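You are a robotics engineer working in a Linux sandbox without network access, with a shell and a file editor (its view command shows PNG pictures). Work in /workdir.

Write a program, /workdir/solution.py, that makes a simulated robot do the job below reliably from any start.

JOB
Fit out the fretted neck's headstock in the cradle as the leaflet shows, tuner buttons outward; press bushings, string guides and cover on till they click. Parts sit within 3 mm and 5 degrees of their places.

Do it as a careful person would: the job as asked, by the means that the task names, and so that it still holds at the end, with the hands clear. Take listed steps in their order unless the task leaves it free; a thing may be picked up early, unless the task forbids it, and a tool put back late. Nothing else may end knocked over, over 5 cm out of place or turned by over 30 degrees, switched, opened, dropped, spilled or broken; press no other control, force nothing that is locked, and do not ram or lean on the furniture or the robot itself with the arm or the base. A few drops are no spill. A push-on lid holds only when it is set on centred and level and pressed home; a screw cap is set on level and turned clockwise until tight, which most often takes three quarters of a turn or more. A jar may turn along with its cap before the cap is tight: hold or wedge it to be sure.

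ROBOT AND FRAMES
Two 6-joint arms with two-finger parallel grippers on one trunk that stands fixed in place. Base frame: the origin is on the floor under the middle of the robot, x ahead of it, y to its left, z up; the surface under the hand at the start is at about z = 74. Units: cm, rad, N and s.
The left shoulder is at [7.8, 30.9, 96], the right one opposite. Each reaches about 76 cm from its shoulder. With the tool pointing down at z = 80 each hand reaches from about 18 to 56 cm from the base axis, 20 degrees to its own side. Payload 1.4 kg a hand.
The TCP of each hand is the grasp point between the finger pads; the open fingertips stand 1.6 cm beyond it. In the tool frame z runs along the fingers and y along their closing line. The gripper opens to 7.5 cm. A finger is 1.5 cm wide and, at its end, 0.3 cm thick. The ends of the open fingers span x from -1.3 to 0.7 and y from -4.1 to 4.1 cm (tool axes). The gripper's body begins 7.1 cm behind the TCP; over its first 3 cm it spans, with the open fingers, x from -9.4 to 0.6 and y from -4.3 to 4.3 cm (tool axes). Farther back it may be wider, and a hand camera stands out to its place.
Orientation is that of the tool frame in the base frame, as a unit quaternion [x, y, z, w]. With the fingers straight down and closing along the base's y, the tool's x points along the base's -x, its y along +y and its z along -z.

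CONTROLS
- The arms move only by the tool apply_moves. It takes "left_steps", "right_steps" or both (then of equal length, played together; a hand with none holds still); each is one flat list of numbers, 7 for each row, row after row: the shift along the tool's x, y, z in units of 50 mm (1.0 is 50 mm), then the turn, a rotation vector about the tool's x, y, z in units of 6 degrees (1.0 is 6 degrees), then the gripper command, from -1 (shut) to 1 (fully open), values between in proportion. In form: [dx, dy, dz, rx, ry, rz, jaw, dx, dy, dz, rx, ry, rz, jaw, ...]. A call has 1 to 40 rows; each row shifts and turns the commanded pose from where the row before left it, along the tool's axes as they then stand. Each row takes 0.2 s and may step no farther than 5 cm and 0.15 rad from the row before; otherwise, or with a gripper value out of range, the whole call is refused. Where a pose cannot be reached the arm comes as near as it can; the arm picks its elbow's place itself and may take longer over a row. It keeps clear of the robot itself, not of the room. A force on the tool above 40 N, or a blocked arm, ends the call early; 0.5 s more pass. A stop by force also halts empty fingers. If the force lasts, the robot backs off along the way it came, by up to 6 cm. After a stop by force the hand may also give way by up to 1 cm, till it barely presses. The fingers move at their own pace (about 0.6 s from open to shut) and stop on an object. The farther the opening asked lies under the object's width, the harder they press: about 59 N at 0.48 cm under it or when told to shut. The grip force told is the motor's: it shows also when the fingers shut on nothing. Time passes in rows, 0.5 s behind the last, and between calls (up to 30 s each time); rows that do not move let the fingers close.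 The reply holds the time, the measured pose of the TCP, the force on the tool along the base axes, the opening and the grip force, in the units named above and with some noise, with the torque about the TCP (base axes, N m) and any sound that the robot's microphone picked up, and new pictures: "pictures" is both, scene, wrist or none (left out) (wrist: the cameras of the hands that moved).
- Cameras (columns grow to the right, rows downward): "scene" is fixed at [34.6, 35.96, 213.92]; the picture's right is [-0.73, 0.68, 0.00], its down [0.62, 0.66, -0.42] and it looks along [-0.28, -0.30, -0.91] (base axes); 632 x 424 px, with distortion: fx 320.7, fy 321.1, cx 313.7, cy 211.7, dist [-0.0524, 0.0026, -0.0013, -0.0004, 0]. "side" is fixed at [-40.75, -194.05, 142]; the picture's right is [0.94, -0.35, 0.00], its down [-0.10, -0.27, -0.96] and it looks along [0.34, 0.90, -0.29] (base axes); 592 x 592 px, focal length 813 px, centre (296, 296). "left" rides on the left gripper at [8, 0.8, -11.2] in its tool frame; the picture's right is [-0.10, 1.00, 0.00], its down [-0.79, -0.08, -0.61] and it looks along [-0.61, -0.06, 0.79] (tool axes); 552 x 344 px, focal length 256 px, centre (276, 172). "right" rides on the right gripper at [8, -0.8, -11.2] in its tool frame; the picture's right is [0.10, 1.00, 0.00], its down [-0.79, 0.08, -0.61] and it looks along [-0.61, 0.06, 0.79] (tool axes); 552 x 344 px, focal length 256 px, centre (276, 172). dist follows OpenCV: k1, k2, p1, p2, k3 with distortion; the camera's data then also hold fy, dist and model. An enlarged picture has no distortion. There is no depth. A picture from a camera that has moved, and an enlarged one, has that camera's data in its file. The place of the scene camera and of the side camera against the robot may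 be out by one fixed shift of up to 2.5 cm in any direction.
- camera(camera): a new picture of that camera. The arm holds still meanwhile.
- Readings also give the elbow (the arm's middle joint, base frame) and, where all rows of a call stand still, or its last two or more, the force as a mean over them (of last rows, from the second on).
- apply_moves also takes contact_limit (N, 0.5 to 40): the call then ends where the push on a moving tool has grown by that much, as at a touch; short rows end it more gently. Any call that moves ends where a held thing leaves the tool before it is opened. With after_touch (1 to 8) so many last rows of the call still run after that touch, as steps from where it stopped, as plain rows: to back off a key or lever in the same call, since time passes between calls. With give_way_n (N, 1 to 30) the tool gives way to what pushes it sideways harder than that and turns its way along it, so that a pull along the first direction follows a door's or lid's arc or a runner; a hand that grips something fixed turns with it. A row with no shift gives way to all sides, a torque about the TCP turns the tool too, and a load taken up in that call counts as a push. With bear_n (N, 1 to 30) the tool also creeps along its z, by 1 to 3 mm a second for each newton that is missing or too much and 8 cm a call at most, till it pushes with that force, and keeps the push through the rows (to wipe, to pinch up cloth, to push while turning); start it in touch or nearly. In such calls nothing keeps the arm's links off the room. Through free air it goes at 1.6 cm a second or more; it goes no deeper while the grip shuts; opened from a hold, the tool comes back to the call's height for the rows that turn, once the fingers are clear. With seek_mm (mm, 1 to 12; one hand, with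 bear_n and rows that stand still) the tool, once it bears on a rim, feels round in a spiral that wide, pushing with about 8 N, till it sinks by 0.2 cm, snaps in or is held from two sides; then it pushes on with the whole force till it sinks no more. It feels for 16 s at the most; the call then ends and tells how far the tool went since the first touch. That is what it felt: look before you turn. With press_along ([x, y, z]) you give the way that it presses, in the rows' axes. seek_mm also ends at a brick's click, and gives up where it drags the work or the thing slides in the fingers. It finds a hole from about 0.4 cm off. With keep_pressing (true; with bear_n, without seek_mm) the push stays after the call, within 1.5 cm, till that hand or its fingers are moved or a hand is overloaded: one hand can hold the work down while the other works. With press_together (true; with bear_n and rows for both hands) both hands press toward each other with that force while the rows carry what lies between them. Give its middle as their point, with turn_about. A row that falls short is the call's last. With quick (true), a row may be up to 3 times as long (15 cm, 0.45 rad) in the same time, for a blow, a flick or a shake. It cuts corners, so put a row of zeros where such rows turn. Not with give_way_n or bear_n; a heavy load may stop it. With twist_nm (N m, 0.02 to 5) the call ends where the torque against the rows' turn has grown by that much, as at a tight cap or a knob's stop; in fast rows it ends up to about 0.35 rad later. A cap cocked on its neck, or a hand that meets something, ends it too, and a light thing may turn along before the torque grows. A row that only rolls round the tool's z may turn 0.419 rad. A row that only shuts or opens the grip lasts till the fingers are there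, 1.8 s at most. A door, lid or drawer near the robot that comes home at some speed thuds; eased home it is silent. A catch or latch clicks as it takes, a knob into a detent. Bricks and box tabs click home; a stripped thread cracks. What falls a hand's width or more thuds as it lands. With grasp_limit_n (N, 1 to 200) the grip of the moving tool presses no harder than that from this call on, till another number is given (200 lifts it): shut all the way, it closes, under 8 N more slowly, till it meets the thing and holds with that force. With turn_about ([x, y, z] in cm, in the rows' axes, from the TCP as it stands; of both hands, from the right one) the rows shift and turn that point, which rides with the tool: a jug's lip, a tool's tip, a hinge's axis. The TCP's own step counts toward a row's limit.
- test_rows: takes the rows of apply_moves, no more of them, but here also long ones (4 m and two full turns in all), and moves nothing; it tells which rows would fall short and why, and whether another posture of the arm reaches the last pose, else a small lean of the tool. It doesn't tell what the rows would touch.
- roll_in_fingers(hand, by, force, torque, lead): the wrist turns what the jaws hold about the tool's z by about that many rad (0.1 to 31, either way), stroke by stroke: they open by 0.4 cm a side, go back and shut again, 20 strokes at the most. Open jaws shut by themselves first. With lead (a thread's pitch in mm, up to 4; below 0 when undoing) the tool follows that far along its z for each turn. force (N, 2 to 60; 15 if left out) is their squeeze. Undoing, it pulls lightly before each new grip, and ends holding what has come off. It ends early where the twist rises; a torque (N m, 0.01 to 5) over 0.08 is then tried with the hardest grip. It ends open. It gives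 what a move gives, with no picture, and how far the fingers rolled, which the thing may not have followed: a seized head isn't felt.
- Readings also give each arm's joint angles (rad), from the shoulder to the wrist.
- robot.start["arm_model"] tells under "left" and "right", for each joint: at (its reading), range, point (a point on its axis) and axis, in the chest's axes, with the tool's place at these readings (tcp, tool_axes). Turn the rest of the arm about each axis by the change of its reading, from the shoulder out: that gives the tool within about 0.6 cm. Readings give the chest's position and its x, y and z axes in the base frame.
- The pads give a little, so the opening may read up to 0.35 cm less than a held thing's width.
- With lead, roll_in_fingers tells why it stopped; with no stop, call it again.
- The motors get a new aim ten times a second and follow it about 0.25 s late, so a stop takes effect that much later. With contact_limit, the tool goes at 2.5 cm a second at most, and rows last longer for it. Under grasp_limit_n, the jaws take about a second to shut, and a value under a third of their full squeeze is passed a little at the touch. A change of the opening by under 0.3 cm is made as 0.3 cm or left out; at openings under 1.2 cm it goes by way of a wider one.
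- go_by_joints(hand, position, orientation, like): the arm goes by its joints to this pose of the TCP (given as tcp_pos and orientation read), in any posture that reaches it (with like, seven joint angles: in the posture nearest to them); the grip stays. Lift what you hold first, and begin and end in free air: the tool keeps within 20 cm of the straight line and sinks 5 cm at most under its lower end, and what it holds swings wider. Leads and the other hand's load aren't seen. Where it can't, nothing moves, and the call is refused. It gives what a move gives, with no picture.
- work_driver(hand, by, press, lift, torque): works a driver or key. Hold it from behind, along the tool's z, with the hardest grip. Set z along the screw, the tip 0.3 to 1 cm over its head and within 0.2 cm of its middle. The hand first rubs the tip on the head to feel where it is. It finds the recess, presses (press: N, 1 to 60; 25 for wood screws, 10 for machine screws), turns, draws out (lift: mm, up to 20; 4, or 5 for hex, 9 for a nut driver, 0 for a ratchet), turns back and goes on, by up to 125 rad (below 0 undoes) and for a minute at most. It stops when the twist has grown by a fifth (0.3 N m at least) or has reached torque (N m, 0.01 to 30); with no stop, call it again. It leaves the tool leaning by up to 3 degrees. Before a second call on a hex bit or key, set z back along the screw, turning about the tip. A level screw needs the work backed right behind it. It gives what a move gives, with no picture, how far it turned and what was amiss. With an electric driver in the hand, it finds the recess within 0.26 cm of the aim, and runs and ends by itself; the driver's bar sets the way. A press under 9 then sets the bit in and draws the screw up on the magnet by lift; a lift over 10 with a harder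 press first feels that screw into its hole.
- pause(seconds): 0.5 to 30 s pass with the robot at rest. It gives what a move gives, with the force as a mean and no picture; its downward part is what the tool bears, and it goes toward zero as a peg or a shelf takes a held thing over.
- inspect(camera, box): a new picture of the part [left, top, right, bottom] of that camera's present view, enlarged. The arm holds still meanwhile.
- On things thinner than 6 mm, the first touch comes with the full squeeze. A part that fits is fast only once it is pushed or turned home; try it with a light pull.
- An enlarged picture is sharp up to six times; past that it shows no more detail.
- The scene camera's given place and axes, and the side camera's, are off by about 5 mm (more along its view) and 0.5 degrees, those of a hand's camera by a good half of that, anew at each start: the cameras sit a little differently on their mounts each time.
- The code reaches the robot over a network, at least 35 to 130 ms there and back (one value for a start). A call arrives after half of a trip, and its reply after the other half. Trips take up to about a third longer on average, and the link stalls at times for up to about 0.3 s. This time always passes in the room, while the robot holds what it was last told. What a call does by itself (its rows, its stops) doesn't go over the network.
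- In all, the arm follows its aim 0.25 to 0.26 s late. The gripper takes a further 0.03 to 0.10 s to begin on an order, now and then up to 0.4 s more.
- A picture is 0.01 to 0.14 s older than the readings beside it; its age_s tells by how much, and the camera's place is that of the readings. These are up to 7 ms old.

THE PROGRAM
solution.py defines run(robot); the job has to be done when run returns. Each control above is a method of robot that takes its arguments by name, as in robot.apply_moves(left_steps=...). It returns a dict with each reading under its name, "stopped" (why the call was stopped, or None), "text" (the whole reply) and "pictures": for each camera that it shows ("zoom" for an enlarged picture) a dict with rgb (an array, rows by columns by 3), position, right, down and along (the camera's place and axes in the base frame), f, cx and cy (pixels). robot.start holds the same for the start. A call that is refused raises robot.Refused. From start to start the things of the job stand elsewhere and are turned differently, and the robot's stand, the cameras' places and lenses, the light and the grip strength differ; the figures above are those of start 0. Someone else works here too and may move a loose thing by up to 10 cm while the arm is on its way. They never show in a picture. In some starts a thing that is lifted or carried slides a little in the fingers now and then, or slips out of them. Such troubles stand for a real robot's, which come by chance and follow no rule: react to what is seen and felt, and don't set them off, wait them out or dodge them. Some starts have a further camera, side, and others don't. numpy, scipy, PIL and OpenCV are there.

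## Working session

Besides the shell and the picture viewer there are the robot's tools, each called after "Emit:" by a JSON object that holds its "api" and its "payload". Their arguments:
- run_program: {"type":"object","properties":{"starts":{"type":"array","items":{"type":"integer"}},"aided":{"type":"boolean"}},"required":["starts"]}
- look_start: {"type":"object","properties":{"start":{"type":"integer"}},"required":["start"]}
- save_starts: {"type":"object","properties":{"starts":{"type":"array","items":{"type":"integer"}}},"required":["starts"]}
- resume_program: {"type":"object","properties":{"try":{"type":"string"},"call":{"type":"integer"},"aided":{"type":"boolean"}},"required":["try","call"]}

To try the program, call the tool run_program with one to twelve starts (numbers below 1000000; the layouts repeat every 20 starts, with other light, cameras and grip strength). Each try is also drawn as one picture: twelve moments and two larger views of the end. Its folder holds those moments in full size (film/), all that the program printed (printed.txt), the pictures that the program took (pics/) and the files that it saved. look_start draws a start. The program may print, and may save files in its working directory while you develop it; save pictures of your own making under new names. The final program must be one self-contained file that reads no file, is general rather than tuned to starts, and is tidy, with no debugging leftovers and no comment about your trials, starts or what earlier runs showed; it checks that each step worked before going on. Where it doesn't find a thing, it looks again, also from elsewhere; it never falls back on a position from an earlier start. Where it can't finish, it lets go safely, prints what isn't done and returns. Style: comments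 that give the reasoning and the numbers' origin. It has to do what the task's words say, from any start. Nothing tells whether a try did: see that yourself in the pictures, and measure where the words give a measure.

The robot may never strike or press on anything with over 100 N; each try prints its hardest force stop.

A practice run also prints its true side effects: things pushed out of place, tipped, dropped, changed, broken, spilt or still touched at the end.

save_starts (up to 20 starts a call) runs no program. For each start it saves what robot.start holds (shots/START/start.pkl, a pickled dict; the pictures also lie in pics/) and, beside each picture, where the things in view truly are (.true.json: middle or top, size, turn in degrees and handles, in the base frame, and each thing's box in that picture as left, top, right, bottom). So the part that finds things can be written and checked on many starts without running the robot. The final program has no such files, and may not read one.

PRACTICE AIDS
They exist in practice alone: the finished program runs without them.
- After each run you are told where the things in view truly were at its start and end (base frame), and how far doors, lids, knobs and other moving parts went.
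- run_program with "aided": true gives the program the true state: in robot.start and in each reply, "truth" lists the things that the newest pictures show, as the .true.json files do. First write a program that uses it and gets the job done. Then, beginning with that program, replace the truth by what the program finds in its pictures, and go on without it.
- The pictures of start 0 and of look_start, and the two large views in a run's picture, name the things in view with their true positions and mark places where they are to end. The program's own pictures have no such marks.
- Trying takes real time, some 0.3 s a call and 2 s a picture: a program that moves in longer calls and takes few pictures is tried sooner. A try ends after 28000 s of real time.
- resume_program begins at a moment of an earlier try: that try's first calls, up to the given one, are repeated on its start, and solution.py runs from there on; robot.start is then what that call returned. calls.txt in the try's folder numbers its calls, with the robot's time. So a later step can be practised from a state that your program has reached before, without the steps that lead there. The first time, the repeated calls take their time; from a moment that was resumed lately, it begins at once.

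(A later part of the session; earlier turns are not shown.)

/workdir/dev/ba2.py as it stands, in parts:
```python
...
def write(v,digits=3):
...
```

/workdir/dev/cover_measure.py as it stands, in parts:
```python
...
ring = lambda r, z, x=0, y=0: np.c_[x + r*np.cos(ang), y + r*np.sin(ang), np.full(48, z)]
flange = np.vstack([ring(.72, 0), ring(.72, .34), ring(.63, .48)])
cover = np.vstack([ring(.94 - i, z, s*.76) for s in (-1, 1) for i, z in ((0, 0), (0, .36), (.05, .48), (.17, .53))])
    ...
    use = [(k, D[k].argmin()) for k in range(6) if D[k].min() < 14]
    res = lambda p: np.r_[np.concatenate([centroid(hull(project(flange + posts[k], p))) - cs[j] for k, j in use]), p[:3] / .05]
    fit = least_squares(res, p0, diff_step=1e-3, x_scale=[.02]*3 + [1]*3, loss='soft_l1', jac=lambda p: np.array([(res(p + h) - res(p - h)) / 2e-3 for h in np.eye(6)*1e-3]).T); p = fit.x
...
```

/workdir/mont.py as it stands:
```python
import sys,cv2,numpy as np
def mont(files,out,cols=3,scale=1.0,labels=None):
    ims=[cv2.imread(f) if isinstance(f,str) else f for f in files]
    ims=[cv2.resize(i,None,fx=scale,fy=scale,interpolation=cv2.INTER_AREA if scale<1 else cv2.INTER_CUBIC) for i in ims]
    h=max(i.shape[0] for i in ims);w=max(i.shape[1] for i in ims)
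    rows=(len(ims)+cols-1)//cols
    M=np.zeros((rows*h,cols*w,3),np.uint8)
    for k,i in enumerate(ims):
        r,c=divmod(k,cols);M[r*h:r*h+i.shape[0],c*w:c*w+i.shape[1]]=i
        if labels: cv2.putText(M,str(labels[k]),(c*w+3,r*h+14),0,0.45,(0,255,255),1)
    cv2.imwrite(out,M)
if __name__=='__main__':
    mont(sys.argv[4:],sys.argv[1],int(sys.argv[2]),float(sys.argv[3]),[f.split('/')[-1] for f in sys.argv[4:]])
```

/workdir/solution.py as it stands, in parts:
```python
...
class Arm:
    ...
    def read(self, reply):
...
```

```bash
cd /workdir && cp bak/solution_run031.py solution.py && cmp solution.py runs/032_start219/solution.py && cmp solution.py runs/031_start200/solution.py && python3 -c "import ast;ast.parse(open('solution.py').read())" && echo "restored: identical to the program of the 20 tries"; wc -l solution.py
```

```text
restored: identical to the program of the 20 tries
2685 solution.py
```

```bash
cd /workdir && ls runs/034_start210/pics runs/035_start209/pics runs/036_start216/pics runs/033_start211/pics | tail -60; F=""; for d in 031_start209 031_start210 032_start216 031_start211; do f=$(ls runs/$d/pics/*.png | sort -V | tail -1); cp $f /tmp/end_$d.png; F="$F /tmp/end_$d.png"; done; for d in 035_start209 034_start210 036_start216 033_start211; do f=$(ls runs/$d/pics/*zoom.png | sort -V | tail -1); cp $f /tmp/zoom_$d.png; F="$F /tmp/zoom_$d.png"; done; python3 mont.py /tmp/m.jpg 4 0.9 $F
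```

```text
runs/033_start211/pics:
1529_zoom.json
1529_zoom.png
1530_left.json
1530_left.png
1531_right.json
1531_right.png
1532_zoom.json
1532_zoom.png

runs/034_start210/pics:
1652_zoom.json
1652_zoom.png
1653_left.json
1653_left.png
1654_zoom.json
1654_zoom.png
1655_right.json
1655_right.png
1656_zoom.json
1656_zoom.png

runs/035_start209/pics:
1462_zoom.json
1462_zoom.png
1463_left.json
1463_left.png
1464_right.json
1464_right.png
1465_zoom.json
1465_zoom.png

runs/036_start216/pics:
1399_zoom.json
1399_zoom.png
1400_left.json
1400_left.png
1401_zoom.json
1401_zoom.png
1402_right.json
1402_right.png
1403_zoom.json
1403_zoom.png
```

View /tmp/m.jpg

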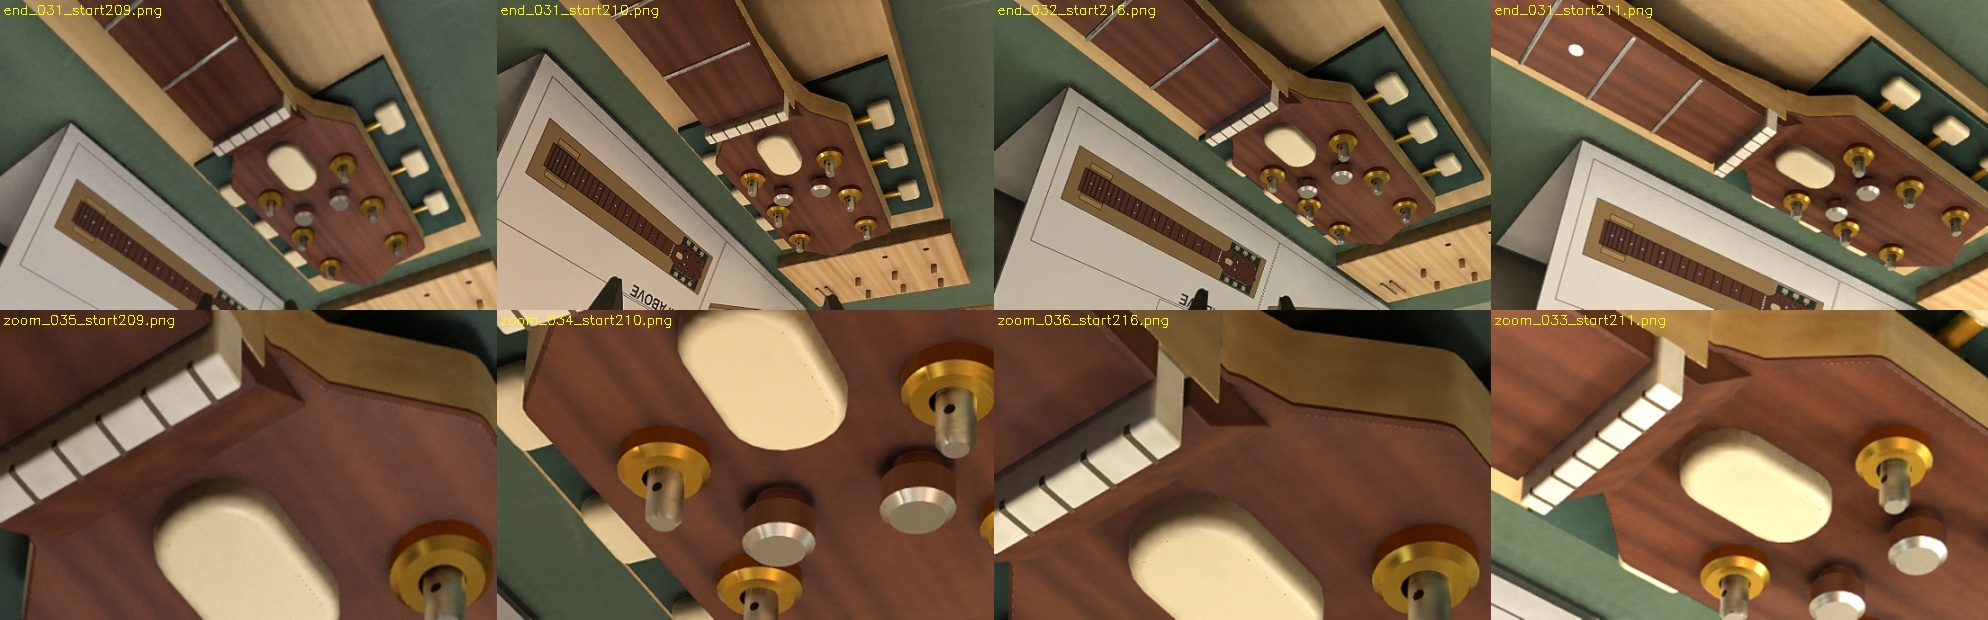

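```bash
cd /workdir && python3 - <<'EOF'
p='dev/cover_measure.py'; s=open(p).read()
s=s.replace("flange = np.vstack([ring(.72, 0), ring(.72, .34), ring(.63, .48)])","flange = np.vstack([ring(.72, .34), ring(.63, .48)])   # the side wall mirrors the wood")
s=s.replace("    res = lambda p:","""    by_hand = {'209': [(270,202),(301,239),(330,269),(342,165),(372,208),(396,243)], '210': [(255,183),(281,214),(302,240),(332,161),(353,197),(368,227)],
               '216': [(278,179),(314,208),(346,231),(349,144),(383,181),(412,210)], '211': [(306,203),(357,232),(400,254),(368,158),(419,192),(464,221)]}
    if d[-3:] in by_hand:
        cs, use = np.array(by_hand[d[-3:]]) / .9, [(k, k) for k in range(6)]
    res = lambda p:""")
open(p,'w').write(s)
EOF
PYTHONDONTWRITEBYTECODE=1 python3 dev/cover_measure.py; cmp solution.py runs/032_start219/solution.py && echo "solution.py is the tried program"
```

```text
031_start200 bushings used 5 median 0.28px | cover along +0.7 mm across -0.3 mm turn +0.8 deg, outline median 0.21px
031_start201 bushings used 4 median 0.17px | cover along +1.1 mm across -0.3 mm turn +2.5 deg, outline median 0.23px
031_start202 bushings used 5 median 0.35px | cover along +0.5 mm across -0.6 mm turn +2.7 deg, outline median 0.32px
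031_start203 bushings used 5 median 0.38px | cover along +1.0 mm across -0.5 mm turn +1.6 deg, outline median 0.22px
031_start204 bushings used 6 median 0.27px | cover along +0.5 mm across -0.4 mm turn +1.7 deg, outline median 0.19px
031_start205 bushings used 5 median 0.31px | cover along +0.7 mm across -0.1 mm turn +0.0 deg, outline median 0.33px
031_start206 bushings used 4 median 0.29px | cover along +0.6 mm across -0.3 mm turn +1.5 deg, outline median 0.16px
031_start207 bushings used 5 median 0.37px | cover along +0.8 mm across -0.4 mm turn -0.0 deg, outline median 0.43px
031_start208 bushings used 4 median 0.34px | cover along +0.7 mm across -0.6 mm turn +1.5 deg, outline median 0.26px
031_start209 bushings used 6 median 0.49px | cover along +1.2 mm across -0.4 mm turn +2.3 deg, outline median 0.26px
031_start210 bushings used 6 median 0.17px | cover along +1.1 mm across -0.2 mm turn +0.0 deg, outline median 0.32px
031_start211 bushings used 6 median 0.30px | cover along +0.8 mm across -0.4 mm turn +1.2 deg, outline median 0.15px
032_start212 bushings used 5 median 0.34px | cover along +1.0 mm across -0.4 mm turn +1.1 deg, outline median 0.21px
032_start213 bushings used 4 median 0.31px | cover along +0.7 mm across -0.3 mm turn +1.5 deg, outline median 0.29px
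032_start214 bushings used 5 median 0.34px | cover along +1.0 mm across -0.7 mm turn +3.1 deg, outline median 0.24px
032_start215 bushings used 5 median 0.27px | cover along +0.8 mm across -0.5 mm turn +1.5 deg, outline median 0.26px
032_start216 bushings used 6 median 0.19px | cover along +1.2 mm across -0.4 mm turn +0.5 deg, outline median 0.29px
032_start217 bushings used 5 median 0.33px | cover along +0.6 mm across -0.4 mm turn +1.3 deg, outline median 0.28px
032_start218 bushings used 6 median 0.30px | cover along +0.8 mm across -0.4 mm turn +0.3 deg, outline median 0.17px
032_start219 bushings used 4 median 0.33px | cover along +0.5 mm across -0.4 mm turn +2.4 deg, outline median 0.24px
solution.py is the tried program
```

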